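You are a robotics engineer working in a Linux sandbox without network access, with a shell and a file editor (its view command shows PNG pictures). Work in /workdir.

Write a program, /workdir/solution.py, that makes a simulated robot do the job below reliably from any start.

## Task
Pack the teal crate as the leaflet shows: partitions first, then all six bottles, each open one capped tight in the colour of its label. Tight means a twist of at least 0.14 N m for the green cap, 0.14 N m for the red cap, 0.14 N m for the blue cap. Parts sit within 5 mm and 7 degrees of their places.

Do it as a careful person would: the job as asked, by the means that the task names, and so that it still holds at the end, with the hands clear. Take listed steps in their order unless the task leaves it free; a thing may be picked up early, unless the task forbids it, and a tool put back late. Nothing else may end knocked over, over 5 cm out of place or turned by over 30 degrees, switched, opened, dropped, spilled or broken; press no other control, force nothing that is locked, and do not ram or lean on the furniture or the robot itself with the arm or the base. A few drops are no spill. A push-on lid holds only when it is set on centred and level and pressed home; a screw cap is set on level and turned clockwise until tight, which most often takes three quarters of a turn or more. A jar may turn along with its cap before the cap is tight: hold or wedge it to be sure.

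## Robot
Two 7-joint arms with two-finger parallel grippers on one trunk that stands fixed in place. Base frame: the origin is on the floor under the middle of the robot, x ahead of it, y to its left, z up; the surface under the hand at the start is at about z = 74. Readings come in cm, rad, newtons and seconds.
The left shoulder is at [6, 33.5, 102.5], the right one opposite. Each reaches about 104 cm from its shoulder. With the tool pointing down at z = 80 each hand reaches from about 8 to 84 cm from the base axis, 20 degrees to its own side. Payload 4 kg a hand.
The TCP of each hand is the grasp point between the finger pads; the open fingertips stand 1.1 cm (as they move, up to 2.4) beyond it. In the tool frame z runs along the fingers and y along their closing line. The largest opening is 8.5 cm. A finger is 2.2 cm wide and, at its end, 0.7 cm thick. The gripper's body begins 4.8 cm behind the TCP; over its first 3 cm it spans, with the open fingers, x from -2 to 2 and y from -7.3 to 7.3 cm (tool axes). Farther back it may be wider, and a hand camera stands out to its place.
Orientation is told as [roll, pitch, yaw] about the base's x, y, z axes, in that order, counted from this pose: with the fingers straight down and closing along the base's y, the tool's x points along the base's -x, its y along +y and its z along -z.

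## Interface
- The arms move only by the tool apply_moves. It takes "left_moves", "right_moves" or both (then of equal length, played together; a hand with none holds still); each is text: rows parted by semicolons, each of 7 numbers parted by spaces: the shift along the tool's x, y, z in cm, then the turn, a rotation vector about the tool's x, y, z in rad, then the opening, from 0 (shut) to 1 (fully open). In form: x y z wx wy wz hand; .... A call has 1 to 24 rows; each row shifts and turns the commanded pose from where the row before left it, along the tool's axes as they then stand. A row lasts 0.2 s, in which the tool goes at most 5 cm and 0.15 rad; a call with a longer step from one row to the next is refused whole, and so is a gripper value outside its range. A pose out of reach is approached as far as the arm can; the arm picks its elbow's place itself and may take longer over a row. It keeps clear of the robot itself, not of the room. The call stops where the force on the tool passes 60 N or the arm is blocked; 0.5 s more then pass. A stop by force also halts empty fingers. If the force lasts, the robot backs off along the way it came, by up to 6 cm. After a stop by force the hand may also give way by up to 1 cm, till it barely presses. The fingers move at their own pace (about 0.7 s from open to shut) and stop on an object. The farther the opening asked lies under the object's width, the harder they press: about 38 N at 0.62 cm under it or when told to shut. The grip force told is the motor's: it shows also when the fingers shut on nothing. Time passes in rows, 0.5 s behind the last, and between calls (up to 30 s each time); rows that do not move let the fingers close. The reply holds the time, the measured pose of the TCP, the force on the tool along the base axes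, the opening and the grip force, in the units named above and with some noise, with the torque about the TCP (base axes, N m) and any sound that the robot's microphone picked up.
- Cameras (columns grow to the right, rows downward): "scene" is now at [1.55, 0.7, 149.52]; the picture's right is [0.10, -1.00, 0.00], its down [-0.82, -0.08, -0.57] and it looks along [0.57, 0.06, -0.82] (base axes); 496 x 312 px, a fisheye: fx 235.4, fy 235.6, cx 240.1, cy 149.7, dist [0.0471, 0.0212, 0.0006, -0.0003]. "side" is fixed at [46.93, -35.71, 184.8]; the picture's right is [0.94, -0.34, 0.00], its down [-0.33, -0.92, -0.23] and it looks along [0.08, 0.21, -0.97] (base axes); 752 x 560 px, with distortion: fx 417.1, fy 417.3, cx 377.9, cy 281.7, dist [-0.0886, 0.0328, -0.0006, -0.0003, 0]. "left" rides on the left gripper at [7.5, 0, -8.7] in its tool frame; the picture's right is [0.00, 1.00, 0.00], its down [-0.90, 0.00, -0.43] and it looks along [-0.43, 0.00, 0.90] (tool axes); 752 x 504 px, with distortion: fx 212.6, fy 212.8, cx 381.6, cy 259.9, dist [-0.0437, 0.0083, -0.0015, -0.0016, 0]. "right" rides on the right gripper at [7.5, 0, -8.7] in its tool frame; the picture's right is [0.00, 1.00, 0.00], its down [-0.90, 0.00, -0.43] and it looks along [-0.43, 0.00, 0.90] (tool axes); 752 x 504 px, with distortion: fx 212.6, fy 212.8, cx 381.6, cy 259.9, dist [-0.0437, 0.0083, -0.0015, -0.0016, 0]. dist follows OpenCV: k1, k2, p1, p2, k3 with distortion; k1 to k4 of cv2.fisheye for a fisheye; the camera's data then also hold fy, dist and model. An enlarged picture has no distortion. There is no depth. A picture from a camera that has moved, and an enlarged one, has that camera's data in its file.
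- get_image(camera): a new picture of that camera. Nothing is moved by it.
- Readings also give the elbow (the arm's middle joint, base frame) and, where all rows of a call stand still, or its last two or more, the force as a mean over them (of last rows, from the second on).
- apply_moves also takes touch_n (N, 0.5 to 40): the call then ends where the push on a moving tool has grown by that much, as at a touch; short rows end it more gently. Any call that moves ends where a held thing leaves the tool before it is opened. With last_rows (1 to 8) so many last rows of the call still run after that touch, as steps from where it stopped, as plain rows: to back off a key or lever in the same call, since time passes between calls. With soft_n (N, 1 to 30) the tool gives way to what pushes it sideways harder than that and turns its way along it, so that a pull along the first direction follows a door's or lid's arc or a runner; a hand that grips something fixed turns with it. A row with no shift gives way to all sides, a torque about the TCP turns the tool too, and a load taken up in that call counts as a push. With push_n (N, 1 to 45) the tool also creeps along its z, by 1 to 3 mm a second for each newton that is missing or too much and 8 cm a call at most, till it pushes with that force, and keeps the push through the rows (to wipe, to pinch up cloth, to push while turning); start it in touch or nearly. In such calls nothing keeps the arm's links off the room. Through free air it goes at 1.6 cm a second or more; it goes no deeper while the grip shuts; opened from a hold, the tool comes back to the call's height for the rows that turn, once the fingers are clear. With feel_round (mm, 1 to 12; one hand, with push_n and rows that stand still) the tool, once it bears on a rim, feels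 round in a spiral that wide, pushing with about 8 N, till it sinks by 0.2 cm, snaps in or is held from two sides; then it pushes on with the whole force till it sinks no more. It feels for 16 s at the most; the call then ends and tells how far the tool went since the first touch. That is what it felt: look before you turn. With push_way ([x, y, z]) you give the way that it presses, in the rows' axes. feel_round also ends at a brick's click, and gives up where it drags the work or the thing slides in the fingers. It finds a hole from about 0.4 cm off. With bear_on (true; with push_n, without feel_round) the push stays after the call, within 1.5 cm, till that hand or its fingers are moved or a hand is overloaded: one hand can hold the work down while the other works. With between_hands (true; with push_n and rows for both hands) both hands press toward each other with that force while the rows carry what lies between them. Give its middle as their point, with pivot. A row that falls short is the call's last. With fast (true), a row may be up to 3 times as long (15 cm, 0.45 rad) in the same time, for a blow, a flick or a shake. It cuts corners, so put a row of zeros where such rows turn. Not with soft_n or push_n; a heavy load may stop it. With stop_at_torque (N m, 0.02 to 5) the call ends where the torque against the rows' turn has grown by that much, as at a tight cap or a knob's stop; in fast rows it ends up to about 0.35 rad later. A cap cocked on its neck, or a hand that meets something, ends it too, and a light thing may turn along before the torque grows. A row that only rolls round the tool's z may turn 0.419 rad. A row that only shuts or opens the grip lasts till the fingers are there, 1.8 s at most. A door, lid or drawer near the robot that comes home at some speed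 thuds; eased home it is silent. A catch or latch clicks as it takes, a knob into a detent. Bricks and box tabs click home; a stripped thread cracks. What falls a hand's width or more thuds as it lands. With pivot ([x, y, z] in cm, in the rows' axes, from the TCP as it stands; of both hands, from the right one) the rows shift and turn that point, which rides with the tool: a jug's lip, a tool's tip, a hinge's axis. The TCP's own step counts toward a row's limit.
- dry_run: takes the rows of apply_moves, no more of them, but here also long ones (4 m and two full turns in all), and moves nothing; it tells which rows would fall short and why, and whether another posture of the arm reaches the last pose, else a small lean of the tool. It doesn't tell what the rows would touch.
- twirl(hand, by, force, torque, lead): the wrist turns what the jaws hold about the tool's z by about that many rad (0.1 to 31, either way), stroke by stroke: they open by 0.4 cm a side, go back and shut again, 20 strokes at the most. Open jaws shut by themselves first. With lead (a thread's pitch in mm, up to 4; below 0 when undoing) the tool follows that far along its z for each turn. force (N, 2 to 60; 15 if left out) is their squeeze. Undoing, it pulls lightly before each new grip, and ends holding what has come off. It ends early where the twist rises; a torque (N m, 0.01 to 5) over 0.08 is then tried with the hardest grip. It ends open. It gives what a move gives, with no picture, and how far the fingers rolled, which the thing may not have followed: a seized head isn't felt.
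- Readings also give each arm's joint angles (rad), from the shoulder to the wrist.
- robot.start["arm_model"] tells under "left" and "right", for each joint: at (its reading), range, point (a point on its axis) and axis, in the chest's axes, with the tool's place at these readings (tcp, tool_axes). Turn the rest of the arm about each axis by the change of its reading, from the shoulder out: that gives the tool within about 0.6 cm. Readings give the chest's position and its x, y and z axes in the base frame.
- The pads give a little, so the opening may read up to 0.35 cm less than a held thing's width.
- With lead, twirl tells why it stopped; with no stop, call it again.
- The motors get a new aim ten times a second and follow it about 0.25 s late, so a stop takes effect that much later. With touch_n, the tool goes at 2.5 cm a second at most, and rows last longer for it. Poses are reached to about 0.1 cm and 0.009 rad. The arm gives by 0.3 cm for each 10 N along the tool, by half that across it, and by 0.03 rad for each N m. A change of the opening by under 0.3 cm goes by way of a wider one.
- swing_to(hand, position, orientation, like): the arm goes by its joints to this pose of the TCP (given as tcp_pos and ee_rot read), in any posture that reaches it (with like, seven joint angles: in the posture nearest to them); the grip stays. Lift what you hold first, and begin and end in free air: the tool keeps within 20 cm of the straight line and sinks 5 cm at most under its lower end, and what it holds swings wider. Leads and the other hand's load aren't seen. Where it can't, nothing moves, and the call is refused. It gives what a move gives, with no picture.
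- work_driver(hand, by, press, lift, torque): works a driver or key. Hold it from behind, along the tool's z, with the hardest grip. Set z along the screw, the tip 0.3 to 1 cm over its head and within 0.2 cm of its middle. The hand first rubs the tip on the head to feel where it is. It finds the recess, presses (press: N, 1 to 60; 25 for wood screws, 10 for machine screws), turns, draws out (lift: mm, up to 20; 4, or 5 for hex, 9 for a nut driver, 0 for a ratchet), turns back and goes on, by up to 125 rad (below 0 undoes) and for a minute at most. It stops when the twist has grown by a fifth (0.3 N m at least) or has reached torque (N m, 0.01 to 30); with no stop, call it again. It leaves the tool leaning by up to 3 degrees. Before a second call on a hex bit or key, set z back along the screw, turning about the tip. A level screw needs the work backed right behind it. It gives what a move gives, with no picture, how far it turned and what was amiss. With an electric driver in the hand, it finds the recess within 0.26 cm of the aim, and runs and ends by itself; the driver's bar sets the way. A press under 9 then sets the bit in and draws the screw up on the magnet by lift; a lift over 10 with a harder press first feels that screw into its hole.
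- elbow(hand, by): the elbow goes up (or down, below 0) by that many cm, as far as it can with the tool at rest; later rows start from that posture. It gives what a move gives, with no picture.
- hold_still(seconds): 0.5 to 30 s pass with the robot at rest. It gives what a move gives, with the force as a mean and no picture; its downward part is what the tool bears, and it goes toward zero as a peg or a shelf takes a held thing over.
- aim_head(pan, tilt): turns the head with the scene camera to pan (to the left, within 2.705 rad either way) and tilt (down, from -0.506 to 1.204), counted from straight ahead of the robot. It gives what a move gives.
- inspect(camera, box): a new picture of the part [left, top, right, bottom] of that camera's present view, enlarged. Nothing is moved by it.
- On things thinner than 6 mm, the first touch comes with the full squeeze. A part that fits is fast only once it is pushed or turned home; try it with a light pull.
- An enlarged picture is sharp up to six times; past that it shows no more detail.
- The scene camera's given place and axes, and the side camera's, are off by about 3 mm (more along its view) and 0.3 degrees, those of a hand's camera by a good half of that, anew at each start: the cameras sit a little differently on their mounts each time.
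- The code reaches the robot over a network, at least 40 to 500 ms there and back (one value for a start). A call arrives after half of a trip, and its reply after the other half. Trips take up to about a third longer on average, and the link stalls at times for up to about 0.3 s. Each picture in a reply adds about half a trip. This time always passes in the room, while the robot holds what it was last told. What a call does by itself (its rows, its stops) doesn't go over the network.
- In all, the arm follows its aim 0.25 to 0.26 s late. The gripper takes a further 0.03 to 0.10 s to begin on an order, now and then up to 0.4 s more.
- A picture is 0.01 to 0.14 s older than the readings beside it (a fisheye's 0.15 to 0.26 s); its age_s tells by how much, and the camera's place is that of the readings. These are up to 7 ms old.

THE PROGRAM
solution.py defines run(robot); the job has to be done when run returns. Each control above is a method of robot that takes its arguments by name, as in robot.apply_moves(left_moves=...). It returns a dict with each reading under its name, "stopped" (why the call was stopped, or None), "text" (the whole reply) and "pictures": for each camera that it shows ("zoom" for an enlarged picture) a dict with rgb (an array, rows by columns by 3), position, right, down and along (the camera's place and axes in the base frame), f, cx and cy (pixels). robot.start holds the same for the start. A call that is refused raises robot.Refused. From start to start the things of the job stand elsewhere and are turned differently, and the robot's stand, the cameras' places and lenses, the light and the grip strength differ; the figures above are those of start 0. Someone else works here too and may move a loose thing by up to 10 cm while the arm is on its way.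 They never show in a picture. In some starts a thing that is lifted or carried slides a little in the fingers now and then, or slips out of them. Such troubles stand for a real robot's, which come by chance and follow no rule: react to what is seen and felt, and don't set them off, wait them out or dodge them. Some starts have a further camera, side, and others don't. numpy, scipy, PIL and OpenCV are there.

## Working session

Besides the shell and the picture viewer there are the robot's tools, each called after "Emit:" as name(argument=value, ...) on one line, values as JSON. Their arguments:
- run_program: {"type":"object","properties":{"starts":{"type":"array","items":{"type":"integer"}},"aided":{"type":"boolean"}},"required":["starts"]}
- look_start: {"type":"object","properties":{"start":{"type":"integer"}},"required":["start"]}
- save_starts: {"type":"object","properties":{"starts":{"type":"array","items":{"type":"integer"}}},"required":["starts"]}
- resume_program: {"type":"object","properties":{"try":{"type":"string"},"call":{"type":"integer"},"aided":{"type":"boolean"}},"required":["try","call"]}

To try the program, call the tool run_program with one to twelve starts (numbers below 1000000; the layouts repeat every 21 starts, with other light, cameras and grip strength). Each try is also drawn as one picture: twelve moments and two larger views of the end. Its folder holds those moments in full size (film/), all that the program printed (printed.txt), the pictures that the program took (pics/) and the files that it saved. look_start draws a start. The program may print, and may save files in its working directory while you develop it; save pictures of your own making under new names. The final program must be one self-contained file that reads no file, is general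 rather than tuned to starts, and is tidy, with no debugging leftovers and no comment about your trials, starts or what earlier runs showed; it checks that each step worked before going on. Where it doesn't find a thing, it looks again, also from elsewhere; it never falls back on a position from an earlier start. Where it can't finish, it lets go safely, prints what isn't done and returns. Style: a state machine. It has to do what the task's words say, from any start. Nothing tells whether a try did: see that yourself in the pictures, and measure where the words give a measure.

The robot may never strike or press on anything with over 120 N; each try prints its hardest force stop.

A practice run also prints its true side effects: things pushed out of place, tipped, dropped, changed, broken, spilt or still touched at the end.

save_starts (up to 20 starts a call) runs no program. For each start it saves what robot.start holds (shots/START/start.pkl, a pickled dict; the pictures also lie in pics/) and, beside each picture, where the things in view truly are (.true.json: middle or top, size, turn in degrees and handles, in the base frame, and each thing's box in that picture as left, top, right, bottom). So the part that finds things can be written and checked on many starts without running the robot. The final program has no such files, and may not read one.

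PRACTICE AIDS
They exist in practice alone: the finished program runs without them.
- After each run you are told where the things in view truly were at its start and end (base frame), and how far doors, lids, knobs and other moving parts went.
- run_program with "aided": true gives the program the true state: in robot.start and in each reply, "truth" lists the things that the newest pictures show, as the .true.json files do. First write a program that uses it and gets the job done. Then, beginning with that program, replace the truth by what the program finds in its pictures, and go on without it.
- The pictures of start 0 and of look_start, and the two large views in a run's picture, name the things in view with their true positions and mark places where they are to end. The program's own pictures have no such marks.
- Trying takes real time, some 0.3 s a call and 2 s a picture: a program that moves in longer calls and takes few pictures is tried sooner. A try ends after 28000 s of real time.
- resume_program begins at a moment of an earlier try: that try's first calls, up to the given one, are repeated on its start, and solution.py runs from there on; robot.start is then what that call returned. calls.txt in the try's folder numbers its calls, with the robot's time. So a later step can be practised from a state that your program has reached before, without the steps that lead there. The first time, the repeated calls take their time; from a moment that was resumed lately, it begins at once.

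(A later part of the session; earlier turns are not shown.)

```bash
cd /workdir && cat src/4_plan.py
```

```text
# ---------------------------------------------------------------------------------------------- planning

YAWS = np.arange(24) * TURN / 24
WIDE = {"plate": 2.6, "bottle": 6.0, "cap": 5.4}        # opening with which a thing is approached
SKIM = {"plate": CLEAR - TABLE, "bottle": 3.0, "cap": 2.5}      # how high over the bare table a thing is carried
STRIDE = 2.0                                            # from one pose to the next on its way
SLACK = 0.75                                            # how much wider than a thing the fingers let go of it
SHOULDER_WIDTH, SHOULDER_HEIGHT = 3.45, 11.14           # where a bottle is held against the twist of its cap


def holds_of(thing):
    """Ways to hold a thing, as frames of the hand in the thing's frame, and what speaks against each."""
    tips = fingertips(thing.width)
    if thing.kind == "plate":
        offsets = (0.0,) if thing.length > 3 * PITCH - 1 else (-PITCH / 2, PITCH / 2)
        offset, lean = grid(offsets, np.radians((0, -15, 15, -28, 28, -40, 40))).T
        pinch = at(x=offset, z=PLATE_HEIGHT - 1.4 + 1.2 * lean ** 2, pitch=-lean)
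    elif thing.kind == "bottle":
        lean = np.radians((0, 10, 18, 26, 34, 42, 50))
        pinch = at(z=12.9 + 0.9 * lean, pitch=-lean)
    else:
        lean = np.radians((0, -8, 8, -16, 16, -24, 24, -32))
        pinch = at(z=0.3 + 1.1 * np.sin(abs(lean)) + 0.8 * np.cos(lean), pitch=-lean)
    return pinch @ at(z=tips - 0.8), 4 * lean ** 2 + 0.5 * abs(lean)


def stands_of(thing, base, may_tip):
    """The frames that are as good as the given one for the thing, and what speaks against each."""
    if thing.kind != "plate":
        return at(*base[:3, 3], yaw=YAWS), np.zeros(len(YAWS))
    yaw, tip = grid((0, np.pi), (0, -0.05, 0.05, -0.1, 0.1, -0.15, 0.15, -0.2, 0.2) if may_tip else [0]).T
    return base @ at(z=0.7, roll=tip, yaw=yaw) @ at(z=-0.7), 60 * tip ** 2 + 80 * np.maximum(abs(tip) - 0.1, 0)


def crowding(poses, opening, obstacles):
    gaps = clearance(poses, opening, obstacles)
    return np.where(gaps > 0, 4 * np.maximum(1 - gaps, 0) ** 2, np.inf)


def descents(arm, stands, holds, rise):
    """For each stand and hold: the hand's pose aloft over the stand, a given rise above it, and at it."""
    low = arm.unwound(pose_of(stands @ holds).reshape(-1, 6))
    near = low.copy()
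    near[:, :3] += rise * np.broadcast_to(stands, (stands @ holds).shape)[..., :3, 2].reshape(-1, 3)
    return np.stack([arm.aloft(low, 10), near, low], 1)


def rate_descents(arm, routes, opening, obstacles, joints=None):
    postures, cost = arm.rehearse(routes, joints)
    possible = np.isfinite(cost)
    if possible.any():
        cost[possible] += crowding(routes[possible, -1], opening, obstacles)
    return postures, cost


def pick_routes(arm, thing, stands, holds):
    routes = descents(arm, stands, holds, rise=4.2)
    if thing.kind == "plate":
        routes[:, 1] = arm.eased(routes[:, 1], reach=72.0)
    return routes


def place_routes(arm, thing, seats, holds):
    return descents(arm, seats, holds, rise=entry_height(thing) + 0.6)


def entry_height(thing):
    """How far above its seat a thing comes into the crate or onto its bottle."""
    return 14.0 - CAP_HOME if thing.kind == "cap" else CRATE_RIM - CRATE_FLOOR


def strokes(yaws, cost, limit=3.0):
    """For poses round a cap: how many steps a hand can turn clockwise from each, and their mean cost."""
    order = np.argsort(yaws)
    counts, total = np.zeros(len(yaws), int), np.array(cost)
    for before, index in zip(order, order[1:]):
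        if max(cost[before], cost[index]) < cost.min() + limit:
            counts[index], total[index] = counts[before] + 1, total[before] + cost[index]
    return counts, total / (counts + 1)


def rate_places(arm, thing, routes, obstacles, joints=None):
    """The cost of each route to a seat, for one hold; a cap also needs room to be turned."""
    cost = rate_descents(arm, routes, thing.width + SLACK, obstacles, joints)[1]
    if thing.kind == "cap":
        for part in np.split(np.arange(len(routes)), len(routes) // len(YAWS)):
            counts, mean = strokes(routes[part, -1, 5], cost[part])
            cost[part] = np.where(counts >= 3, mean + 8 / np.maximum(counts, 1), np.inf)
    return cost


@dataclass
class Transfer:
    cost: float
    arm: Arm
    hold: np.ndarray            # the hand in the frame of the thing
    route: np.ndarray           # poses high above the thing, just above it, and round it
    joints: np.ndarray          # the posture at the first of them


def plan_transfer(arms, thing, seat, obstacles):
    """The best hand and grasp to bring a thing from where it is to the seat, or None."""
    holds, hold_cost = holds_of(thing)
    stands, stand_cost = stands_of(thing, thing.frame, may_tip=True)
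    seats = stands_of(thing, seat, may_tip=False)[0]
    plans = []
    for arm in arms:
        picks = pick_routes(arm, thing, stands[None], holds[:, None])
        pick_cost = rate_descents(arm, picks, WIDE[thing.kind], obstacles)[1].reshape(len(holds), -1) + stand_cost
        if np.isinf(pick_cost).all():
            continue
        places = place_routes(arm, thing, seats[None], holds[:, None])
        place_cost = rate_places(arm, thing, places, obstacles).reshape(len(holds), -1)
        picks, places = picks.reshape(len(holds), -1, 3, 6), places.reshape(len(holds), -1, 3, 6)
        total = (hold_cost[:, None, None] + pick_cost[:, :, None] + place_cost[:, None]
                 + 0.08 * abs(picks[:, :, None, 2, 5] - places[:, None, :, 2, 5]))
        hold, stand, place = np.unravel_index(np.argsort(total, axis=None)[:60], total.shape)
        postures, strain = arm.rehearse(np.hstack([picks[hold, stand][:, (0, 1, 2, 1, 0)], places[hold, place]]))
        cost = total[hold, stand, place] + strain
        best = cost.argmin()
        plans.append(Transfer(cost[best], arm, holds[hold[best]], picks[hold[best], stand[best]], postures[best, 0]))
    return min((plan for plan in plans if np.isfinite(plan.cost)), key=lambda plan: plan.cost, default=None)


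def way_round(arm, goal, things):
    """The corners of a short way for the arm's load to the goal that leads over as few things as it can."""
    start, hazard = arm.load.position[:2], np.zeros((400, 400), np.float32)
    for thing in sorted(things, key=lambda thing: thing.skin()[:, 2].max()):
        points = thing.skin()
        cv2.fillConvexPoly(hazard, cv2.convexHull(np.int32(2 * points[:, :2] + (0, 200))), points[:, 2].max() - TABLE)
    hazard = cv2.dilate(hazard, cv2.getStructuringElement(cv2.MORPH_ELLIPSE, (17, 17)))
    nodes = grid(np.arange(44, 82, 3), np.arange(-54, 50, 3))
    nodes = nodes[(norm(nodes - start) + norm(nodes - goal) < norm(goal - start) + 22)
                  & (norm(nodes - arm.shoulder[:2]) < norm([start, goal] - arm.shoulder[:2]).max() + 5)]
    nodes = np.vstack([start, goal, nodes])
    legs = nodes - nodes[:, None]
    cells = np.int32(2 * (nodes[:, None, None] + np.linspace(0, 1, 40)[:, None] * legs[:, :, None]) + (0, 200))
    cost = norm(legs) * (1 + hazard[cells[..., 1], cells[..., 0]].mean(2)) + 2
    onward, corners = dijkstra(cost, indices=1, return_predecessors=True)[1], [0]
    while corners[-1] != 1:
        corners.append(onward[corners[-1]])
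    return nodes[corners]


def way_over(arm, corners, yaw, obstacles):
    """Poses that carry the arm's load along the corners and to the yaw, and its height over the table in each.

    The load stays low wherever it can, so that it comes to no harm if it slips.
    """
    load = arm.load
    x, y = np.vstack([corners[:1]] + [np.linspace(start, end, int(norm(end - start) / STRIDE) + 2)[1:]
                                      for start, end in zip(corners, corners[1:])]).T
    yaws = np.linspace(arm.aim[5], yaw, len(x))

    def poses():
        result = pose_of(at(x, y, TABLE + heights, yaw=yaws) @ arm.hold)
        result[:, 5] = yaws + wrapped(result[:, 5] - yaws)
        return result if load.kind == "bottle" else arm.eased(result, reach=72.0)

    near = np.hypot(x[:, None] - obstacles[:, 0], y[:, None] - obstacles[:, 1]) < 3.3
    heights = np.maximum((near * (obstacles[:, 2] - TABLE + 1.0)).max(1), SKIM[load.kind])
    cramped = heights < CLEAR - TABLE
    while cramped.any():
        cramped[cramped] = clearance(poses()[cramped], load.width, obstacles) < 1.0
        heights += 2 * cramped
        cramped &= heights < CLEAR - TABLE
    heights = ndimage.grey_closing(ndimage.maximum_filter1d(heights, 3), 5)
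    return poses(), heights


def plan_carry(arm, route, things):
    """Poses that bring the arm's load over the end of the route, with its heights, or None if the arm cannot."""
    others = [thing for thing in things if thing.frame is not None and thing is not arm.load]
    corners = way_round(arm, (frame(route[-1]) @ np.linalg.inv(arm.hold))[:2, 3], others)
    for corners in (corners, corners[[0, -1]]):
        poses, heights = way_over(arm, corners, route[-1, 5], skins(others))
        if np.isfinite(arm.rehearse(np.vstack([poses[::3], poses[-1:], route[1:]])[None], arm.joints)[1][0]):
            return poses, heights
    return None


def plan_delivery(arm, seat, things):
    """The best route that sets the arm's load on the seat, and the poses and heights on the way there."""
    load = arm.load
    routes = place_routes(arm, load, stands_of(load, seat, may_tip=False)[0], arm.hold)
    cost = rate_places(arm, load, routes, skins(things, load, load.bottle), arm.joints)
    cost += 0.08 * abs(routes[:, 2, 5] - arm.aim[5])
    for best in np.argsort(cost)[:min(4, np.isfinite(cost).sum())]:
        way = plan_carry(arm, routes[best], things)
        if way:
            return routes[best], *way
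    raise Trouble("the hand cannot bring it to its place")


def lookout(arm, point, turn, height):
    """A pose over the point; with a turn of 0 the camera is on the side of the shoulder, with pi beyond the point."""
    out = point[:2] - arm.shoulder[:2]
    return arm.eased(np.array([*point[:2] - 2 * out / norm(out), TABLE + height, 0, 0, np.arctan2(out[1], out[0]) + turn]))


def over_mouth(arm, bottle, camera):
    """A pose, at the arm's present yaw, that puts the camera (a point in the hand's frame) over the bottle."""
    pose = np.array([*bottle.position + (0, 0, 19.5), 0, 0, arm.aim[5]])
    for _ in range(3):
        pose[:2] += bottle.position[:2] - carried(frame(arm.eased(pose)), camera[None])[0, :2]
    return arm.eased(pose)


def about_axis(pose, point, angles):
    """The pose turned by each of the angles about the upright axis through the point."""
    angles = np.asarray(angles, float)
    result = pose_of(at(*point, yaw=angles) @ at(*-np.asarray(point)) @ frame(pose))
    result[..., 5] = pose[5] + angles
    return result


def steps(first, last):
    """Angles from one to the other, a row apart."""
    return np.linspace(first, last, int(abs(last - first) / 0.13) + 2)[1:]


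def free_turn(arm, point, way, obstacles):
    """How far the hand can turn from where it is, the given way round the upright axis through the point."""
    arc = about_axis(arm.aim, point, way * YAWS[1:])
    routes = arc[np.minimum.outer(*[np.arange(len(arc))] * 2)]
    cost = rate_descents(arm, routes, 2 * CAP_RADIUS + SLACK, obstacles, arm.joints)[1]
    return way * YAWS[1] * np.cumprod(cost < 5).sum()


def closeness(candidates, other):
    """What speaks against each set of link points for being near those of the other arm."""
    apart = norm(candidates[:, :, None] - other).min((1, 2))
    return np.where(apart > 12, 0.1 * np.maximum(17 - apart, 0) ** 2, np.inf)


@dataclass
class Tightening:
    cost: float
    holder: Arm
    holder_route: np.ndarray    # poses high beside the bottle, beside it, and round its shoulder
    holder_joints: np.ndarray
    turner: Arm
    turner_route: np.ndarray    # poses high above the cap, just above it, and round it where a stroke begins
    turner_joints: np.ndarray
    stroke: float


def side_routes(arm, foot, outwards):
    """Routes that take a bottle in the crate by its shoulder from outside, and what speaks against each."""
    skew, lean, upturned = grid((0, -0.2, 0.2, -0.5, 0.5, -0.85, 0.85, -1.2, 1.2), np.radians((82, 75)), (0, 1)).T
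    heading = np.arctan2(-outwards[1], -outwards[0]) + skew
    back = -4.5 * np.column_stack([np.cos(heading), np.sin(heading), np.zeros((len(heading), 4))])
    low = arm.unwound(pose_of(at(*foot[:2], foot[2] + SHOULDER_HEIGHT, pitch=lean * (2 * upturned - 1),
                                 yaw=heading + np.pi * upturned) @ at(z=1.8)))
    high = lifted(low + back, 12.5)
    high[:, 4] *= 0.6
    from_behind = 20 * np.maximum(-np.cos(heading) - 0.2, 0)
    return np.stack([high, low + back, low], 1), abs(skew) + upturned + from_behind


def plan_tightening(arms, cap, foot, outwards, obstacles):
    """The best way for one hand to hold the bottle at the foot from the side while the other turns its cap."""
    holds, hold_cost = holds_of(cap)
    plans = []
    for holder, turner in itertools.permutations(arms):
        sides, side_cost = side_routes(holder, foot, outwards)
        side_postures, strain = rate_descents(holder, sides, SHOULDER_WIDTH + 1.0, obstacles)
        side_links = holder.links(side_postures)
        side_cost += strain + closeness(side_links.reshape(len(sides), -1, 3), turner.links(turner.rest_joints))
        tops = pick_routes(turner, cap, at(*foot[:2], foot[2] + CAP_HOME + 0.2, yaw=YAWS)[None], holds[:, None])
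        top_postures, top_cost = rate_descents(turner, tops, cap.width + SLACK, obstacles)
        top_cost += np.repeat(hold_cost, len(YAWS))
        possible = np.isfinite(top_cost)
        for side in np.argsort(side_cost)[:4]:
            if np.isinf(side_cost[side]) or not possible.any():
                break
            hand = carried(frame(sides[side, 2]), hand_skin(SHOULDER_WIDTH))
            cost = top_cost + closeness(turner.links(top_postures[:, 2]), side_links[side, 2])
            cost[possible] += crowding(tops[possible, 2], cap.width + SLACK, hand)
            for part, count in itertools.product(np.split(np.arange(len(tops)), len(holds)), (2, 3, 4)):
                order = part[np.argsort(tops[part, 2, 5])]
                worst = np.lib.stride_tricks.sliding_window_view(cost[order], count + 1).max(1)
                top = order[worst.argmin() + count]
                plans.append(Tightening(side_cost[side] + worst.min() + 3 / count,
                                        holder, sides[side], side_postures[side, 0],
                                        turner, tops[top], top_postures[top, 0], count * YAWS[1]))
    return min((plan for plan in plans if np.isfinite(plan.cost)), key=lambda plan: plan.cost, default=None)
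```

```bash
cd /workdir && cat src/5_job.py
```

```text
# --------------------------------------------------------------------------------------------------- job

TRIES = 6                       # for each thing
SNUG = 0.33                     # N m: the twist at which a cap counts as tight, well over the 0.14 asked for
NOTABLE = {"plate": 0.2, "bottle": 0.3, "cap": 0.12}        # a slide in the fingers that is more than noise
FEELERS = ((0, 0), (0, 0), (1, 0), (-1, 0), (0, 1), (0, -1), (2, 0), (-2, 0))       # offsets to try after a bump
LOOKOUTS = ((52, 14), (50, 42), (70, 30), (66, 4))          # spots for the left hand to search from


def shifted(route, before, after):
    """The route moved along with a thing whose frame has changed."""
    result = pose_of(after @ np.linalg.inv(before) @ frame(route))
    result[..., 5] = route[..., 5] + wrapped(result[..., 5] - route[..., 5])
    return result


class Packer:
    """The state machine: each state is a method that does one step, checks it and returns the next state."""

    def __init__(self, robot):
        readings = dict(robot.start)
        self.arms = [Arm(robot, name, readings) for name in ("left", "right")]
        self.crate, self.holder = Thing("crate", "crate", "teal"), Thing("partition holder", "holder", "wood")
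        self.parts = parts_list()
        self.things = [Thing("leaflet", "leaflet", "paper"), self.crate] + self.parts + [self.holder]
        self.eyes = Eyes(robot, self.arms, self.things)
        self.thing, self.arm = self.crate, self.arms[0]     # what is being worked on, and by which arm
        self.plan = self.route = self.pick_route = self.first_sight = None
        self.bumps = 0

    def run(self):
        state = self.survey
        for _ in range(600):
            try:
                state = state()
            except Exception as trouble:
                print(f"Trouble with the {self.thing.name}: {trouble}")
                self.thing.failures += 1
                state = self.recover if self.thing.failures < TRIES else None
            if state is None:
                break
        self.finish()

    # Moving about

    def other(self, arm):
        return self.arms[arm is self.arms[0]]

    def nearer_arm(self, thing):
        return min(self.arms, key=lambda arm: norm(thing.position - arm.shoulder))

    def travel(self, arm, pose, joints=None):
        """Takes an empty hand to the pose by a swing high over the table."""
        high = arm.aloft(pose)
        joints = arm.posture(high) if joints is None else joints
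        if arm.aim[2] < ALOFT - 1:
            arm.go(arm.aloft(arm.aim))
        between = pose_of(arm.chain(np.linspace(arm.joints, joints, 12)[1:-1])[0])
        if clearance(between, arm.opening, skins(self.things)).min() < 1:
            arm.swing(arm.rest, arm.rest_joints)
        arm.swing(high, joints)
        if pose[2] < high[2] - 0.1:
            arm.go(arm.near_aim(pose))

    def park(self, arm):
        if norm(arm.aim - arm.rest) > 0.1:
            self.travel(arm, arm.rest, arm.rest_joints)
        if arm.opening < FULL_OPENING:
            arm.grip(FULL_OPENING)

    def look_down_on(self, thing, turn=1.5):
        """Brings the nearer hand over the thing, for a clear view of it."""
        arm = self.arm = self.nearer_arm(thing)
        self.park(self.other(arm))
        self.travel(arm, lookout(arm, thing.position, (arm.side * turn) % TURN, 26))
        arm.grip(FULL_OPENING)
        return arm

    def withdraw(self, arm):
        """Lets go and takes the hand straight out from between the things."""
        arm.load, arm.aim = None, arm.pose
        if arm.aim[2] < ALOFT - 1:
            arm.grip(min(arm.width + SLACK, FULL_OPENING))
            arm.aim, wrist = arm.pose, frame(arm.pose)[:3, 2]
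            if wrist[2] < 0.4:
                arm.go(arm.aim + (*4.5 * wrist[:2], 0, 0, 0, 0), pace=0.8)
            arm.go(lifted(arm.aim, 3), arm.aloft(arm.aim, 4), pace=(0.8, 2.5))
        arm.grip(FULL_OPENING)

    def put_back(self, arm):
        """Sets the load down where it was taken from."""
        way = plan_carry(arm, self.pick_route, self.things)
        if way:
            arm.go(*way[0], pace=STRIDE)
        else:
            arm.go(arm.eased(lifted(arm.aim, max(CLEAR - arm.load.position[2], 0))),
                   arm.eased(lifted(self.pick_route[2], CLEAR - TABLE)))
        if not arm.move(self.pick_route[1], pace=0.5, touch_n=4):
            arm.move(lifted(self.pick_route[2], -0.5), pace=0.25, touch_n=3)

    # Looking

    def locate(self, thing, arm=None):
        """Finds a thing close to where it is thought to be. Tells its frame before."""
        before = thing.frame
        if not self.eyes.locate(arm or self.arm, thing):
            raise Trouble(f"the {thing.name} is not where it was")
        if thing.bottle and thing.packed:
            thing.bottle.frame = at(*thing.position[:2], thing.bottle.position[2])
        return before

    def search(self, wanted):
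        """Looks for all loose things all over the table, and from more spots as long as a wanted one is missing."""
        pictures = self.eyes.head_views() + [self.eyes.overview(arm.name) for arm in self.arms]
        missing = [thing for thing in self.things if thing.kind != "plate" and not thing.packed]
        for (x, y), arm in itertools.product(LOOKOUTS, self.arms):
            missing = [thing for thing in missing if not self.eyes.find(thing, pictures, places(thing))]
            if not set(missing) & set(wanted):
                break
            self.park(self.other(arm))
            self.travel(arm, lookout(arm, np.array([x, y * arm.side]), np.pi + 1.6 * arm.side, 36))
            pictures = pictures[-2:] + [self.eyes.overview(arm.name)]
        return missing

    def seat(self):
        """Where the present thing belongs."""
        if self.thing.bottle:
            return at(*self.thing.bottle.position) @ at(z=CAP_HOME)
        return self.crate.frame @ self.thing.seat

    def check_load(self):
        """Checks that the load is still in the fingers, and follows it where it has slid."""
        arm = self.arm
        if not arm.holding:
            raise Trouble("it slipped out of the fingers")
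        slide = self.eyes.in_hand(arm) @ np.linalg.inv(self.first_sight)
        if norm(slide[:3, 3]) > 1.2:
            raise Trouble("it has slid too far in the fingers")
        arm.hold = slide @ self.plan.hold if norm(slide[:3, 3]) > NOTABLE[arm.load.kind] else self.plan.hold
        arm.load.frame = frame(arm.pose) @ np.linalg.inv(arm.hold)

    # States that prepare the job

    def survey(self):
        """Gets the arms out of the head's view and finds the crate."""
        for arm in self.arms:
            self.park(arm)
        if self.crate in self.search([self.crate]):
            raise Trouble("it is nowhere to be seen")
        return self.calibrate

    def calibrate(self):
        """Learns how the cameras sit on their mounts, from views of the crate from several sides."""
        for arm in self.arms:
            pictures = []
            for turn, height in ((0.7, 28), (2.2, 19), (4.1, 28), (5.6, 19))[::-arm.side]:
                self.travel(arm, lookout(arm, self.crate.position, turn, height))
                if not pictures:
                    self.locate(self.crate, arm)
                pictures.append(self.eyes.picture(arm.name, self.crate.surroundings(1.5)))
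            self.eyes.calibrate_hand(arm, pictures, self.crate)
            self.park(arm)
        self.eyes.calibrate_head(self.crate)
        return self.choose_side

    def choose_side(self):
        """The crate is alike both ways round: the open bottles go to the side where the hands can tighten them."""
        def cost(side):
            model = [Thing("crate", "crate", "teal", frame=side)] + parts_list()
            for part in model[1:]:
                part.frame, part.capped = side @ part.seat, True
            fixed = [thing for thing in model + self.things[:1] if thing.kind != "cap"]
            plans = [plan_tightening(self.arms, cap, cap.bottle.position, -side[:3, 1], skins(fixed, cap.bottle))
                     for cap in model if cap.kind == "cap"]
            return sum(plan.cost if plan else 100 for plan in plans)

        self.search([thing for thing in self.things if thing.kind not in ("leaflet", "plate")])
        sides = [side for side in (self.crate.frame, self.crate.frame @ at(yaw=np.pi)) if side[0, 1] > -0.5]
        self.crate.frame = min(sides, key=cost) if len(sides) > 1 else sides[0]
        return self.choose_part

    def choose_part(self):
        """Takes the parts in the leaflet's order, and then the caps that are still to be tightened."""
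        for self.thing in self.parts:
            if not self.thing.packed:
                return self.find_partitions if self.thing.kind == "plate" and not self.thing.base else self.approach
        for self.thing in self.parts:
            if self.thing.kind == "cap" and not self.thing.tight:
                return self.hold_bottle
        return self.inspect_work

    def find_partitions(self):
        """Finds from above how the holder is turned and which partition stands in which groove."""
        if self.holder.frame is None:
            raise Trouble("its holder is nowhere to be seen")
        arm = self.look_down_on(self.holder, 1.5 + 0.7 * (self.thing.failures % 3))
        pictures = [self.eyes.picture(arm.name, self.holder.surroundings(7))]
        if not self.eyes.find(self.holder, pictures, places(self.holder, 6)):
            raise Trouble("its holder is not where it was")
        self.eyes.find_plates([self.eyes.picture(arm.name, self.holder.surroundings(3))], self.holder)
        if self.thing.frame is None:
            raise Trouble("it is not in the holder")
        return self.approach

    # States that bring a part to its place

    def approach(self):
        """Brings a hand over the thing and looks whether it is still there."""
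        thing = self.thing
        if thing.frame is None:
            raise Trouble("it is nowhere to be seen")
        plan = self.plan = plan_transfer(self.arms, thing, self.seat(), skins(self.things, thing, thing.bottle))
        if plan is None:
            raise Trouble("no hand can bring it to its place")
        arm, before = plan.arm, thing.frame
        self.arm = arm
        self.park(self.other(arm))
        self.travel(arm, plan.route[0], plan.joints)
        if self.eyes.refresh(arm):
            return self.approach
        self.locate(thing)
        if distance(before, thing.frame) > 1.5:
            return self.approach
        self.route = shifted(plan.route, before, thing.frame)
        return self.grasp

    def grasp(self):
        """Looks once more from just above the thing, then goes down round it and shuts the fingers."""
        arm, thing = self.arm, self.thing
        arm.go(self.route[1], opening=WIDE[thing.kind])
        before = self.locate(thing)
        if distance(before, thing.frame) > 1:
            return self.approach
        self.pick_route = shifted(self.route, before, thing.frame)
        arm.go(self.pick_route[1])
        if arm.move(self.pick_route[2], pace=0.35, touch_n=4):
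            raise Trouble("the fingers met something on the way down")
        arm.settle(self.pick_route[2])
        arm.grip(0)
        arm.load, arm.hold, thing.base, self.bumps = thing, self.plan.hold, None, 0
        if not arm.holding:
            raise Trouble(f"the fingers shut to {arm.width} cm")
        return self.lift

    def lift(self):
        """Notes how the thing looks in the fingers, and lifts it off."""
        arm, (_, near, low) = self.arm, self.pick_route
        arm.wait()
        self.first_sight = self.eyes.in_hand(arm)
        arm.go(near if self.thing.kind == "plate" else lifted(low, SKIM[self.thing.kind]), pace=0.6)
        return self.carry

    def carry(self):
        """Carries the thing a stretch of its way, and looks ahead before the next one."""
        arm = self.arm
        self.check_load()
        self.eyes.refresh(arm)
        self.route, poses, heights = plan_delivery(arm, self.seat(), self.things)
        stops = [index for index in range(4, min(10, len(poses) - 5)) if heights[index:index + 2].max() < 4]
        arm.go(*poses[:stops[-1] + 1 if stops else None], pace=STRIDE + 0.1)
        return self.carry if stops else self.line_up

    def line_up(self):
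        """Looks where exactly the thing's place is, and brings it right over that."""
        arm, thing, seat, hover = self.arm, self.thing, self.seat(), self.arm.aim
        goal = frame(self.route[2]) @ np.linalg.inv(arm.hold)
        self.check_load()
        if not self.eyes.locate(arm, self.crate) and not self.eyes.refresh(arm):
            raise Trouble("the crate is not where it was")
        if distance(seat, self.seat()) > 1.2:
            return self.carry
        if thing.kind == "cap":
            arm.go(lifted(hover, 2), over_mouth(arm, thing.bottle, self.eyes.mounts[arm.name][:3, 3]), pace=2)
            self.eyes.locate_mouth(arm, thing.bottle)
            arm.go(lifted(hover, 2), hover, pace=2)
        elif thing.kind == "plate" and arm.aim[2] > self.route[1, 2] + 3:
            arm.go(shifted(lifted(self.route[1], 0.6), seat, self.seat()), pace=1.5)
            self.locate(self.crate)
        low = arm.near_aim(pose_of(self.seat() @ np.linalg.inv(seat) @ goal @ arm.hold))
        self.route = np.array([self.route[0], lifted(low, entry_height(thing) + 0.6), low])
        return self.insert

    def insert(self):
        """Lowers the thing by feel; where it bumps into something, it is lined up again a little to one side."""
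        arm, thing = self.arm, self.thing
        offset = at(yaw=self.route[2, 5])[:3, :2] @ FEELERS[self.bumps] * (0.25 if thing.kind == "bottle" else 0.17)
        _, entry, low = self.route + (*offset, 0, 0, 0)
        arm.go(lifted(entry, arm.aim[2] - entry[2]), pace=1.0)
        bumped = arm.move(entry, pace=0.4, touch_n=4)
        if not bumped:
            arm.settle(entry)
            if thing.kind == "cap":
                landed = arm.move(lifted(low, -0.2), pace=0.12, touch_n=2.5)
            else:
                bumped = arm.move(lifted(entry, -1.8), pace=0.1, touch_n=2.5 + self.bumps / 2)
                landed = bumped or arm.move(lifted(low, 0.6), lifted(low, -0.6), pace=(0.4, 0.12), touch_n=4 + self.bumps)
            if landed and arm.holding and arm.pose[2] - low[2] < (0.75 if thing.kind == "cap" else 0.6):
                return self.screw if thing.kind == "cap" else self.release
        self.bumps += 1
        arm.go(lifted(arm.aim, entry[2] + 0.7 - arm.aim[2]), pace=0.8)
        if self.bumps == len(FEELERS):
            raise Trouble("it does not go into its place")
        return self.line_up

    def screw(self):
        """Turns the cap down its thread under a light push, stroke by stroke, until the bottle turns along."""
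        arm, cap = self.arm, self.thing
        axis, start, turned, angle = cap.position, arm.pose, 0.0, 0.0
        first, last = (free_turn(arm, axis, way, skins(self.things, cap, cap.bottle)) for way in (1, -1))
        down = (-frame(start)[2, :3] * arm.TO_TOOL).tolist()
        arm.load, cap.base, cap.bottle.capped = None, self.crate, True
        while True:
            stroke = min(angle - last, 2.1 * TURN - turned)
            stopped = arm.move(*about_axis(arm.aim, axis, steps(0, -stroke)), spin=0.14, push_n=8, push_way=down)
            if stopped or abs(arm.width - cap.width) > 0.35:
                raise Trouble(f"it does not turn down: {stopped}")
            turned += stroke
            if turned > 2.05 * TURN:
                return self.release
            arm.grip(cap.width + SLACK)
            arm.aim = arm.pose
            sunk = min(start[2] - arm.aim[2], 0.3)
            arm.go(*about_axis(lifted(start, -sunk), axis, steps(angle - stroke, first)), spin=0.14)
            arm.grip(0)
            angle = first

    def release(self):
        """Lets go, goes up and looks whether the thing is in its place."""
        arm, thing = self.arm, self.thing
        self.withdraw(arm)
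        thing.frame = at(*thing.position[:2], self.seat()[2, 3]) if thing.round else self.seat()
        thing.base = self.crate
        if not self.eyes.locate(arm, thing):
            raise Trouble("it does not show in its place")
        return self.choose_part

    # States that tighten a cap

    def hold_bottle(self):
        """One hand takes the bottle by its shoulder, so that it cannot turn along with its cap."""
        cap = self.thing
        plan = self.plan = plan_tightening(self.arms, cap, cap.bottle.position, -self.crate.frame[:3, 1],
                                           skins(self.things, cap, cap.bottle))
        if plan is None:
            raise Trouble("the hands cannot both reach it")
        arm, before = plan.holder, cap.bottle.frame
        self.arm = arm
        self.park(plan.turner)
        self.travel(arm, plan.holder_route[0], plan.holder_joints)
        if self.eyes.refresh(arm):
            return self.hold_bottle
        self.locate(cap)
        plan.holder_route = shifted(plan.holder_route, before, cap.bottle.frame)
        plan.turner_route = shifted(plan.turner_route, before, cap.bottle.frame)
        arm.go(plan.holder_route[1], pace=1.5, spin=0.08, opening=SHOULDER_WIDTH + 1.0)
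        arm.settle(plan.holder_route[1])
        if arm.move(plan.holder_route[2], pace=0.3, touch_n=4):
            raise Trouble("the holding hand met something")
        arm.settle(plan.holder_route[2])
        arm.grip(0)
        if abs(arm.width - SHOULDER_WIDTH) > 0.5:
            raise Trouble(f"the holding hand shut to {arm.width} cm")
        return self.take_cap

    def take_cap(self):
        """The other hand comes down round the cap."""
        cap, plan = self.thing, self.plan
        arm, before = plan.turner, cap.bottle.frame
        self.arm = arm
        self.travel(arm, plan.turner_route[0], plan.turner_joints)
        self.locate(cap)
        self.route = shifted(plan.turner_route, before, cap.bottle.frame)
        arm.go(self.route[1], opening=cap.width + 1.0)
        arm.settle(self.route[1])
        if arm.move(self.route[2], pace=0.3, touch_n=4):
            raise Trouble("the turning hand met something")
        return self.tighten

    def tighten(self):
        """Turns the cap in small steps, with a grip light enough to slip before the thread strips."""
        arm, cap, low = self.arm, self.thing, self.route[2]
        for stroke in range(12):
            arm.settle(low)
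            arm.wait()
            rest, twists = arm.reading("torque")[2], [0.0]
            arm.grip(cap.width - 0.47 - 0.03 * min(stroke, 3))
            for pose in about_axis(low, cap.bottle.position, -np.arange(0.1, self.plan.stroke, 0.1)):
                arm.go(pose)
                arm.wait()
                twists.append(arm.reading("torque")[2] - rest)
                if min(twists[-2:]) > SNUG:
                    cap.tight = True
                    return self.let_go
            arm.grip(cap.width + SLACK)
            arm.go(*about_axis(low, cap.bottle.position, steps(arm.aim[5] - low[5], 0)), spin=0.14)
        raise Trouble("it does not get tight")

    def let_go(self):
        """Takes the turning hand away, then the holding one."""
        plan = self.plan
        self.withdraw(plan.turner)
        self.locate(self.thing)
        self.park(plan.turner)
        plan.holder.grip(SHOULDER_WIDTH + 1.0)
        plan.holder.go(plan.holder_route[1], plan.holder_route[0], pace=(0.8, 1.5), spin=0.08)
        return self.choose_part

    # States that check and mend

    def inspect_work(self):
        """Looks from above whether every bottle and cap is in its place."""
        self.thing = self.crate
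        self.look_down_on(self.crate)
        self.locate(self.crate)
        for self.thing in self.parts:
            if self.thing.round:
                self.locate(self.thing)
        return None

    def free_hands(self):
        for arm in sorted(self.arms, key=lambda arm: abs(arm.pose[4])):
            if arm.holding:
                self.put_back(arm)
            self.withdraw(arm)

    def recover(self):
        """Frees both hands after a step has failed, and looks where the present thing is now."""
        thing = self.thing
        self.free_hands()
        if thing is self.crate and not any(part.packed for part in self.parts):
            return self.survey
        missing = self.search([self.crate])
        if thing in missing or thing.packed or thing.kind == "plate" and not thing.base:
            return self.look_in_crate
        return self.choose_part

    def look_in_crate(self):
        """Looks whether the present thing has come to its place after all, and else searches for it."""
        thing = self.thing
        arm = self.look_down_on(self.crate, 0.8 + 0.7 * (thing.failures % 3))
        self.locate(self.crate)
        thing.frame, thing.base = self.seat(), self.crate
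        if not self.eyes.locate(arm, thing):
            thing.frame, thing.base, thing.tight = None, None, False
        if thing.bottle:
            thing.bottle.capped = thing.packed
        if thing.frame is None:
            self.search([thing])
        return self.choose_part

    def finish(self):
        """Leaves the hands empty and clear of the things, and tells what is not done."""
        try:
            self.free_hands()
            for arm in self.arms:
                self.park(arm)
        except Exception as trouble:
            print(f"The hands could not be parked: {trouble}")
        undone = [f"the {part.name} is not {'tight' if part.packed else 'in its place'}"
                  for part in self.parts if not part.packed or part.kind == "cap" and not part.tight]
        print("Not done: " + "; ".join(undone) if undone else "The crate is packed and the caps are tight.")


def run(robot):
    Packer(robot).run()
```

```bash
cd /workdir && cat dev/logs.py dev/vis.py dev/t_plan.py dev/aided_eyes.py dev/collect.py; cat truth.py | head -40; ls shots shots/0 runs/015_start1 | head -80
```

```text
import pickle,cv2,numpy as np
def load(run):
    L=[];f=open(f'/workdir/runs/{run}/log.pkl','rb')
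    while True:
        try: L.append(pickle.load(f))
        except EOFError: return L
def rgb(e): return cv2.imdecode(e['pic']['rgb'],cv2.IMREAD_COLOR)
def sheet(ims,out,cols=3,scale=0.6,labels=None):
    ims=[cv2.resize(i,None,fx=scale,fy=scale,interpolation=cv2.INTER_AREA) for i in ims]
    h=max(i.shape[0] for i in ims);w=max(i.shape[1] for i in ims)
    o=np.zeros((h*((len(ims)+cols-1)//cols),w*cols,3),np.uint8)
    for k,i in enumerate(ims):
        y,x=h*(k//cols),w*(k%cols);o[y:y+i.shape[0],x:x+i.shape[1]]=i
        if labels: cv2.putText(o,labels[k],(x+3,y+14),0,0.45,(255,0,255),1)
    cv2.imwrite(out,o[...,::-1])
import sys;sys.path.insert(0,'/workdir/dev');sys.path.insert(0,'/workdir')
import logs,time,copy,pickle,collections
exec(''.join(open(f'/workdir/src/{f}.py').read() for f in('1_model','2_arm','3_sight')))
np.set_printoptions(precision=2,suppress=True,linewidth=170)
def hand_solids(pose,width,n=4):
    return [carried(frame(pose),grid(*b)*(1,s,1)) for b in hand_boxes(width)[:n] for s in(1,-1)]
def things_of(e):
    T=[Thing('crate','crate','teal'),Thing('partition holder','holder','wood')]+parts_list()
    for t in T: t.frame,t.packed,t.capped=e['belief'][t.name][:3]
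    return {t.name:t for t in T}
TRUE_NAME={"crate":"refill crate","first short partition":"short partition","second short partition":"short partition"}
def true_of(e,thing,near=None):
    c=[t for t in e['seen'] if t['name']==TRUE_NAME.get(thing.name,thing.name)]
    near=thing.position if near is None else near
    t=min(c,key=lambda t:norm(np.subtract(t['centre'],near)))
    F=at(*t['centre'][:2],t['centre'][2]-t['size'][2]/2,yaw=np.radians(t['yaw']))
    if thing.kind in('bottle','cap'): F=at(*F[:3,3])
    elif thing.frame is not None and F[:3,0]@thing.frame[:3,0]<0: F=F@at(yaw=np.pi)
    if abs(F[2,3]-74)<0.08: F[2,3]=74
    return F
LAST={}
def picture(e,corr=None):
    d=dict(e['pic']);d['rgb']=logs.rgb(e)
    if e['arm']=='scene': p=Picture(d,camera_frame(d),[s for h in e['hands'] for s in hand_solids(*h,7)])
    else: p=Picture(d,camera_frame(d)@(np.eye(4) if corr is None else corr[e['arm']]),hand_solids(e['hand'],e['width']))
    p.raw=d['rgb']
    g=p.table_colour()
    if g is None: g=LAST[e['arm']]
    LAST[e['arm']]=g;p.rgb/=g
    return p
def draw(p,pieces,F,col=(255,0,255),im=None):
    im=p.raw.copy() if im is None else im
    P,o,c=p.contour(pieces,F)
    for u in p.project(carried(F,P)): cv2.circle(im,(int(u[0]*16),int(u[1]*16)),10,col,-1,cv2.LINE_AA,4)
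    return im
def calibrate(L,arm,pieces=None,verbose=True):
    E=[e for e in L if e['tag']=='calib' and e['arm']==arm];P=[picture(e) for e in E];T=things_of(E[0]);c=T['crate']
    for p in P: p.hide_behind([s for t in T.values() if t is not c for s in t.solids()])
    place=lambda d,p:p.camera@np.linalg.inv(frame(d[6:]))@np.linalg.inv(p.camera)@c.frame@frame(d[:6])
    t=time.time();f=align(pieces or c.pieces(),P,place,[.1,.1,0,0,0,.01]+[.17]*3+[.003]*3)
    if verbose: print(arm,'crate',pose_of(c.frame@frame(f.change[:6])),'cam',f.change[6:9],np.degrees(f.change[9:]),'err',f.error[6:9],np.degrees(f.error[9:]),round(f.quality,2),f.points,round(time.time()-t,2))
    return frame(f.change[6:]),P,place,f
RUNS=['014_start0','015_start0','015_start1','015_start2']+[f'017_start{s}' for s in (21,22,23,24,25,26,27,29,30,31)]
exec(''.join(open(f'src/{f}.py').read() for f in('1_model','2_arm','4_plan')))
import pickle,time,sys
sys.path.insert(0,'.')
from truth import truth
np.set_printoptions(precision=2,suppress=True,linewidth=150)
def world(s):
    T=truth(s);parts=parts_list();crate=Thing('crate','crate','teal');holder=Thing('holder','holder','wood')
    def fr(t): return at(*t['centre'][:2],t['foot_top_z'][0],yaw=np.radians(t['yaw']))
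    g=lambda n:[t for t in T if t['name']==n]
    crate.frame=fr(g('refill crate')[0]);holder.frame=fr(g('partition holder')[0])
    sh=sorted(g('short partition'),key=lambda t:t['centre'][0])
    for p in parts: p.frame=fr(sh.pop(0) if 'short' in p.name else g(p.name)[0])
    return crate,holder,parts
def side_cost(arms,F,parts,crate):
    import copy
    c=copy.copy(crate);c.frame=F;ps=[copy.copy(p) for p in parts]
    for p in ps: p.frame=F@p.seat;p.capped=p.kind=='bottle'
    out=[]
    for k in range(3):
        obs=np.vstack([c.skin()]+[p.skin() for p in ps[:9] if p is not ps[6+k]])
        out.append(plan_tightening(arms,ps[9+k],ps[6+k].position,-F[:3,1],obs))
    return out
if __name__=='__main__':
  for s in map(int,sys.argv[1:]):
    st=pickle.load(open(f'shots/{s}/start.pkl','rb'));arms=[Arm(None,h,dict(st)) for h in('left','right')]
    crate,holder,parts=world(s);print('START',s,pose_of(crate.frame))
    best=None;t=time.time()
    for F in (crate.frame,crate.frame@at(yaw=np.pi)):
        o=side_cost(arms,F,parts,crate);c=sum(p.cost if p else 99 for p in o)
        print('  side n',-F[:2,1],[p and (round(float(p.cost),1),p.holder.name[0],round(float(p.holder_route[2,4]),2),'turner lean',round(float(p.turner_route[2,4]),2),round(float(p.stroke),2)) for p in o])
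        if best is None or c<best[0]: best=(c,F)
    crate.frame=best[1];print('  t',round(time.time()-t,1));L=[]
    for p in parts:
        t=time.time();obs=np.vstack([x.skin() for x in [crate,holder]+parts if x is not p and x is not p.bottle])
        pl=plan_transfer(arms,p,crate.frame@p.seat,obs)
        L.append(p.name[:7]+(f" {pl.arm.name[0]} c{pl.cost:.1f} l{np.degrees(-pose_of(pl.hold)[4]):.0f}"+(f" r{np.degrees(pl.route[2,3]):.0f}" if p.kind=='plate' else '') if pl else ' NONE'))
        p.frame=crate.frame@p.seat
        if p.bottle:p.bottle.capped=True
    print('  ',' | '.join(L),round(time.time()-t,1))

import pickle, time
np.set_printoptions(precision=2, suppress=True, linewidth=160)
TRUE_NAME = {"crate": "refill crate", "first short partition": "short partition", "second short partition": "short partition"}
def true_frame(t):
    return at(*t["centre"][:2], t["centre"][2] - t["size"][2] / 2, yaw=np.radians(t["yaw"]))
class Eyes:
    def __init__(self, robot, arms, things):
        self.robot, self.arms, self.things, self.log, self.seen = robot, arms, things, [], []
        self.wide = {a.name: robot.start["pictures"][a.name] for a in arms}
        self.mount = {a.name: np.linalg.inv(frame(a.pose)) @ self.camera(self.wide[a.name]) for a in arms}
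        self.note(robot.start["truth"])
    def note(self, truth):
        names = {t["name"] for t in truth}
        keep = [t for t in self.seen if t["name"] not in names or (t["name"] == "short partition" and sum(u["name"] == "short partition" for u in truth) < 2 and all(norm(np.subtract(t["centre"], u["centre"])) > 3 for u in truth if u["name"] == t["name"]))]
        self.seen = keep + list(truth)
    def camera(self, p):
        F = np.eye(4); F[:3] = np.column_stack([p["right"], p["down"], p["along"], p["position"]]); return F
    def shoot(self, arm, points, tag, thing=None, hold=None):
        w = self.wide[arm.name]
        local = carried(np.linalg.inv(frame(arm.pose) @ self.mount[arm.name]), points)
        xy = local[:, :2] / np.maximum(local[:, 2:], 2); r2 = np.minimum((xy ** 2).sum(1, keepdims=True), 4)
        uv = xy * (1 + w["dist"][0] * r2 + w["dist"][1] * r2 ** 2) * w["f"] + (w["cx"], w["cy"])
        lo, hi = np.clip(uv.min(0), 0, (700, 450)), np.clip(uv.max(0), 50, (751, 503))
        r = self.robot.inspect(camera=arm.name, box=[int(v) for v in (*lo, *hi)])
        p = dict(r["pictures"]["zoom"]); truth = r.get("truth")
        if not truth: truth = self.robot.get_image(camera=arm.name)["truth"]; print("no truth in zoom")
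        self.note(truth)
        p["rgb"] = cv2.imencode(".png", p["rgb"])[1]
        self.log.append(dict(pic=p, arm=arm.name, hand=arm.pose, width=arm.width, tag=tag, name=thing and thing.name, hold=hold, truth=truth, seen=list(self.seen),
                             belief={t.name: (t.frame, t.packed, t.capped) for t in self.things}, time=arm.readings["time_s"]))
        pickle.dump(self.log[-1], open("log.pkl", "ab"))
        return truth
    def around(self, thing, margin, base=None):
        half = {"crate": (9.5, 5.7), "holder": (8.5, 5.5), "plate": (thing.length / 2, 0.2)}.get(thing.kind, (2.3, 2.3))
        return carried(thing.frame if base is None else base, grid((-half[0] - margin, half[0] + margin), (-half[1] - margin, half[1] + margin), (0, thing.height)))
    def overview(self, arm, points): return self.shoot(arm, points, "survey")
    def close_up(self, arm, thing): return self.shoot(arm, self.around(thing, 1.5), "calib", thing)
    def calibrate(self, arm, pictures, crate): pass
    def match(self, thing, near=None):
        c = [t for t in self.seen if t["name"] == TRUE_NAME.get(thing.name, thing.name)]
        near = thing.position if near is None else near
        return min(c, key=lambda t: norm(np.subtract(t["centre"], near)))
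    def set(self, thing, t):
        F = true_frame(t)
        if thing.kind in ("bottle", "cap"): F = at(*F[:3, 3])
        elif thing.frame is not None and F[:3, 0] @ thing.frame[:3, 0] < 0: F = F @ at(yaw=np.pi)
        if thing.frame is not None and distance(thing.frame, F) > 0.3: print("MOVED", thing.name, pose_of(thing.frame), pose_of(F), t["tilt"])
        thing.frame = F
    def search(self, pictures):
        shorts = sorted([t for t in self.seen if t["name"] == "short partition"], key=lambda t: t["centre"][0])
        for thing in self.things:
            self.set(thing, shorts.pop(0) if "short" in thing.name else self.match(thing, np.zeros(3)))
    def locate(self, arm, thing):
        self.shoot(arm, self.around(thing, 2.0 if thing.kind == "crate" or thing.packed else 4.0), "locate", thing)
        self.set(thing, self.match(thing)); return True
    def in_hand(self, arm, thing, hold, tag):
        base = frame(arm.pose) @ np.linalg.inv(hold)
        self.shoot(arm, self.around(thing, 1.0, base), tag, thing, hold)
        if tag == "entry" and thing.kind == "plate":
            self.shoot(self.arms[arm is self.arms[0]], self.around(thing, 2.0, base), "other", thing, hold)
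        centre = carried(base, np.array([[0, 0, thing.height / 2 - 0.15 * (thing.kind == "bottle" and not thing.capped)]]))[0]
        t = self.match(thing, centre); d = np.array(t["centre"]) - centre
        print("  in hand", tag, thing.name, d @ base[:3, :3], "tilt", t["tilt"], "expected", round(np.degrees(np.arccos(min(base[2, 2], 1))), 1), "w", arm.width, "t", arm.readings["time_s"])
        if tag == "entry" and norm(d) > 0.12: return at(*(-d @ base[:3, :3])) @ hold
        return hold
    def check(self, arm, thing):
        self.shoot(arm, self.around(self.things[0], 1.0), "check", thing)
        t = self.match(thing); c = carried(np.linalg.inv(true_frame(self.match(self.things[0]))), np.array([t["centre"]]))[0]
        print("PLACED", thing.name, arm.name, c, "tilt", t["tilt"], "t", arm.readings["time_s"], "real", round(time.time() - T0))
T0 = time.time()

def fisheye(w, cam, P):
    l = carried(np.linalg.inv(cam), P); r = norm(l[:, :2]); t = np.arctan2(r, l[:, 2]); k = w["dist"]
    return l[:, :2] / r[:, None] * (t * (1 + k[0] * t ** 2 + k[1] * t ** 4 + k[2] * t ** 6 + k[3] * t ** 8))[:, None] * w["f"] + (w["cx"], w["cy"])

def run(robot):
    pk = Packer(robot); eyes = pk.eyes
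    pickle.dump({k: v for k, v in robot.start.items()}, open("start.pkl", "wb"))
    def head(tag, boxes):
        r = robot.aim_head(pan=0.0, tilt=0.9)
        print(list(r), list(r.get("pictures", {})))
        w = (r.get("pictures") or robot.get_image(camera="scene")["pictures"])["scene"]
        print({k: v for k, v in w.items() if k != "rgb"})
        for P in boxes:
            uv = fisheye(w, eyes.camera(w), P); lo, hi = np.clip(uv.min(0), 0, None), np.minimum(uv.max(0), (495, 311))
            z = robot.inspect(camera="scene", box=[int(v) for v in (*lo, *hi)])
            p = dict(z["pictures"]["zoom"]); print(p["rgb"].shape, p["f"]); p["rgb"] = cv2.imencode(".png", p["rgb"])[1]
            pickle.dump(dict(pic=p, arm="scene", tag=tag, joints=[a.joints for a in pk.arms], hands=[(a.pose, a.width) for a in pk.arms], truth=z.get("truth"), seen=list(eyes.seen), name=None,
                             belief={t.name: (t.frame, t.packed, t.capped) for t in pk.things}), open("log.pkl", "ab"))
    pk.survey()
    head("head", [grid((40, 65, 90), (-62, 0, 56), (74, 88)), grid((40, 90), (-62, 4), (74, 88)), grid((40, 90), (-8, 56), (74, 88))])
    def view(arm, thing, turn, height, lean, first, tag, margin=1.5, roll=0.0):
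        target = thing.position + (0, 0, thing.height / 2)
        out = target - arm.shoulder
        pose = np.array([0, 0, 0, roll, -lean, np.arctan2(out[1], out[0]) + turn]); F = frame(pose)
        ray = F[:3, :3] @ np.array([0.2, 0, -0.98])
        cam = target - ray * (TABLE + height + 8.7 - target[2]) / -ray[2]
        pose[:3] = cam - F[:3, :3] @ (-7.5, 0, 8.7)
        pose[2] = max(pose[2], CLEAR + 4)
        pose = arm.eased(pose)
        q, strain = arm.rehearse(pose[None, None])
        if not np.isfinite(strain[0]): print("skip", thing.name, turn, lean); return
        try: arm.swing(pose, q[0, 0]) if first else arm.go(pose, pace=4)
        except Trouble as e: print(e); return
        eyes.shoot(arm, eyes.around(thing, margin), tag, thing)
    for arm in pk.arms:
        for i, (turn, height, lean, roll) in enumerate(((0.7, 22, 0.0, 0.0), (1.6, 24, 0.0, 0.35), (2.4, 21, -0.2, 0.15), (3.14, 25, -0.45, 0), (4.0, 21, 0.0, 0), (4.8, 24, 0.0, -0.4), (5.6, 22, 0.3, 0))):
            view(arm, pk.crate, turn, height, lean, i == 0, "calib", roll=roll)
        for thing in pk.things[1:]:
            if (thing.position[1] > -5) == (arm.side > 0) and thing.kind != "plate":
                view(arm, thing, 1.5, 22, 0.0, False, "close", 3)
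                view(arm, thing, 4.6, 24, 0.25, False, "close", 3)
        head("head2", [grid((40, 65, 90), (-62, 0, 56), (74, 88))])
        pk.park(arm)
import json,glob,pickle
def truth(s):
    T={}
    for f in glob.glob(f'shots/{s}/pics/*.true.json'):
        for t in json.load(open(f))['things']:
            T[(t['name'],tuple(t['centre']))]=t
    return list(T.values())
if __name__=='__main__':
  for s in range(11):
    T=truth(s)
    st=pickle.load(open(f'shots/{s}/start.pkl','rb'))
    print(s,st['left_tcp_pos'],st['right_tcp_pos'],st['left_ee_rot'],st['chest position'],st['head pan, tilt'], 'z',T[0]['foot_top_z'][0])
    print('   ','; '.join(f"{t['name'].split()[0]} {t['centre'][0]:.0f},{t['centre'][1]:.0f}"+(f" y{t['yaw']:.0f}" if 'part' in t['name'] or 'crate' in t['name'] else '') for t in sorted(T,key=lambda t:t['name'])))
runs/015_start1:
calls.txt
film
film.png
log.pkl
pics
printed.txt
solution.py

shots:
0
1
10
2
21
22
23
24
25
26
27
28
29
3
30
31
4
42
43
44
45
46
47
48
49
5
50
6
7
8
9

shots/0:
pics
start.pkl
```

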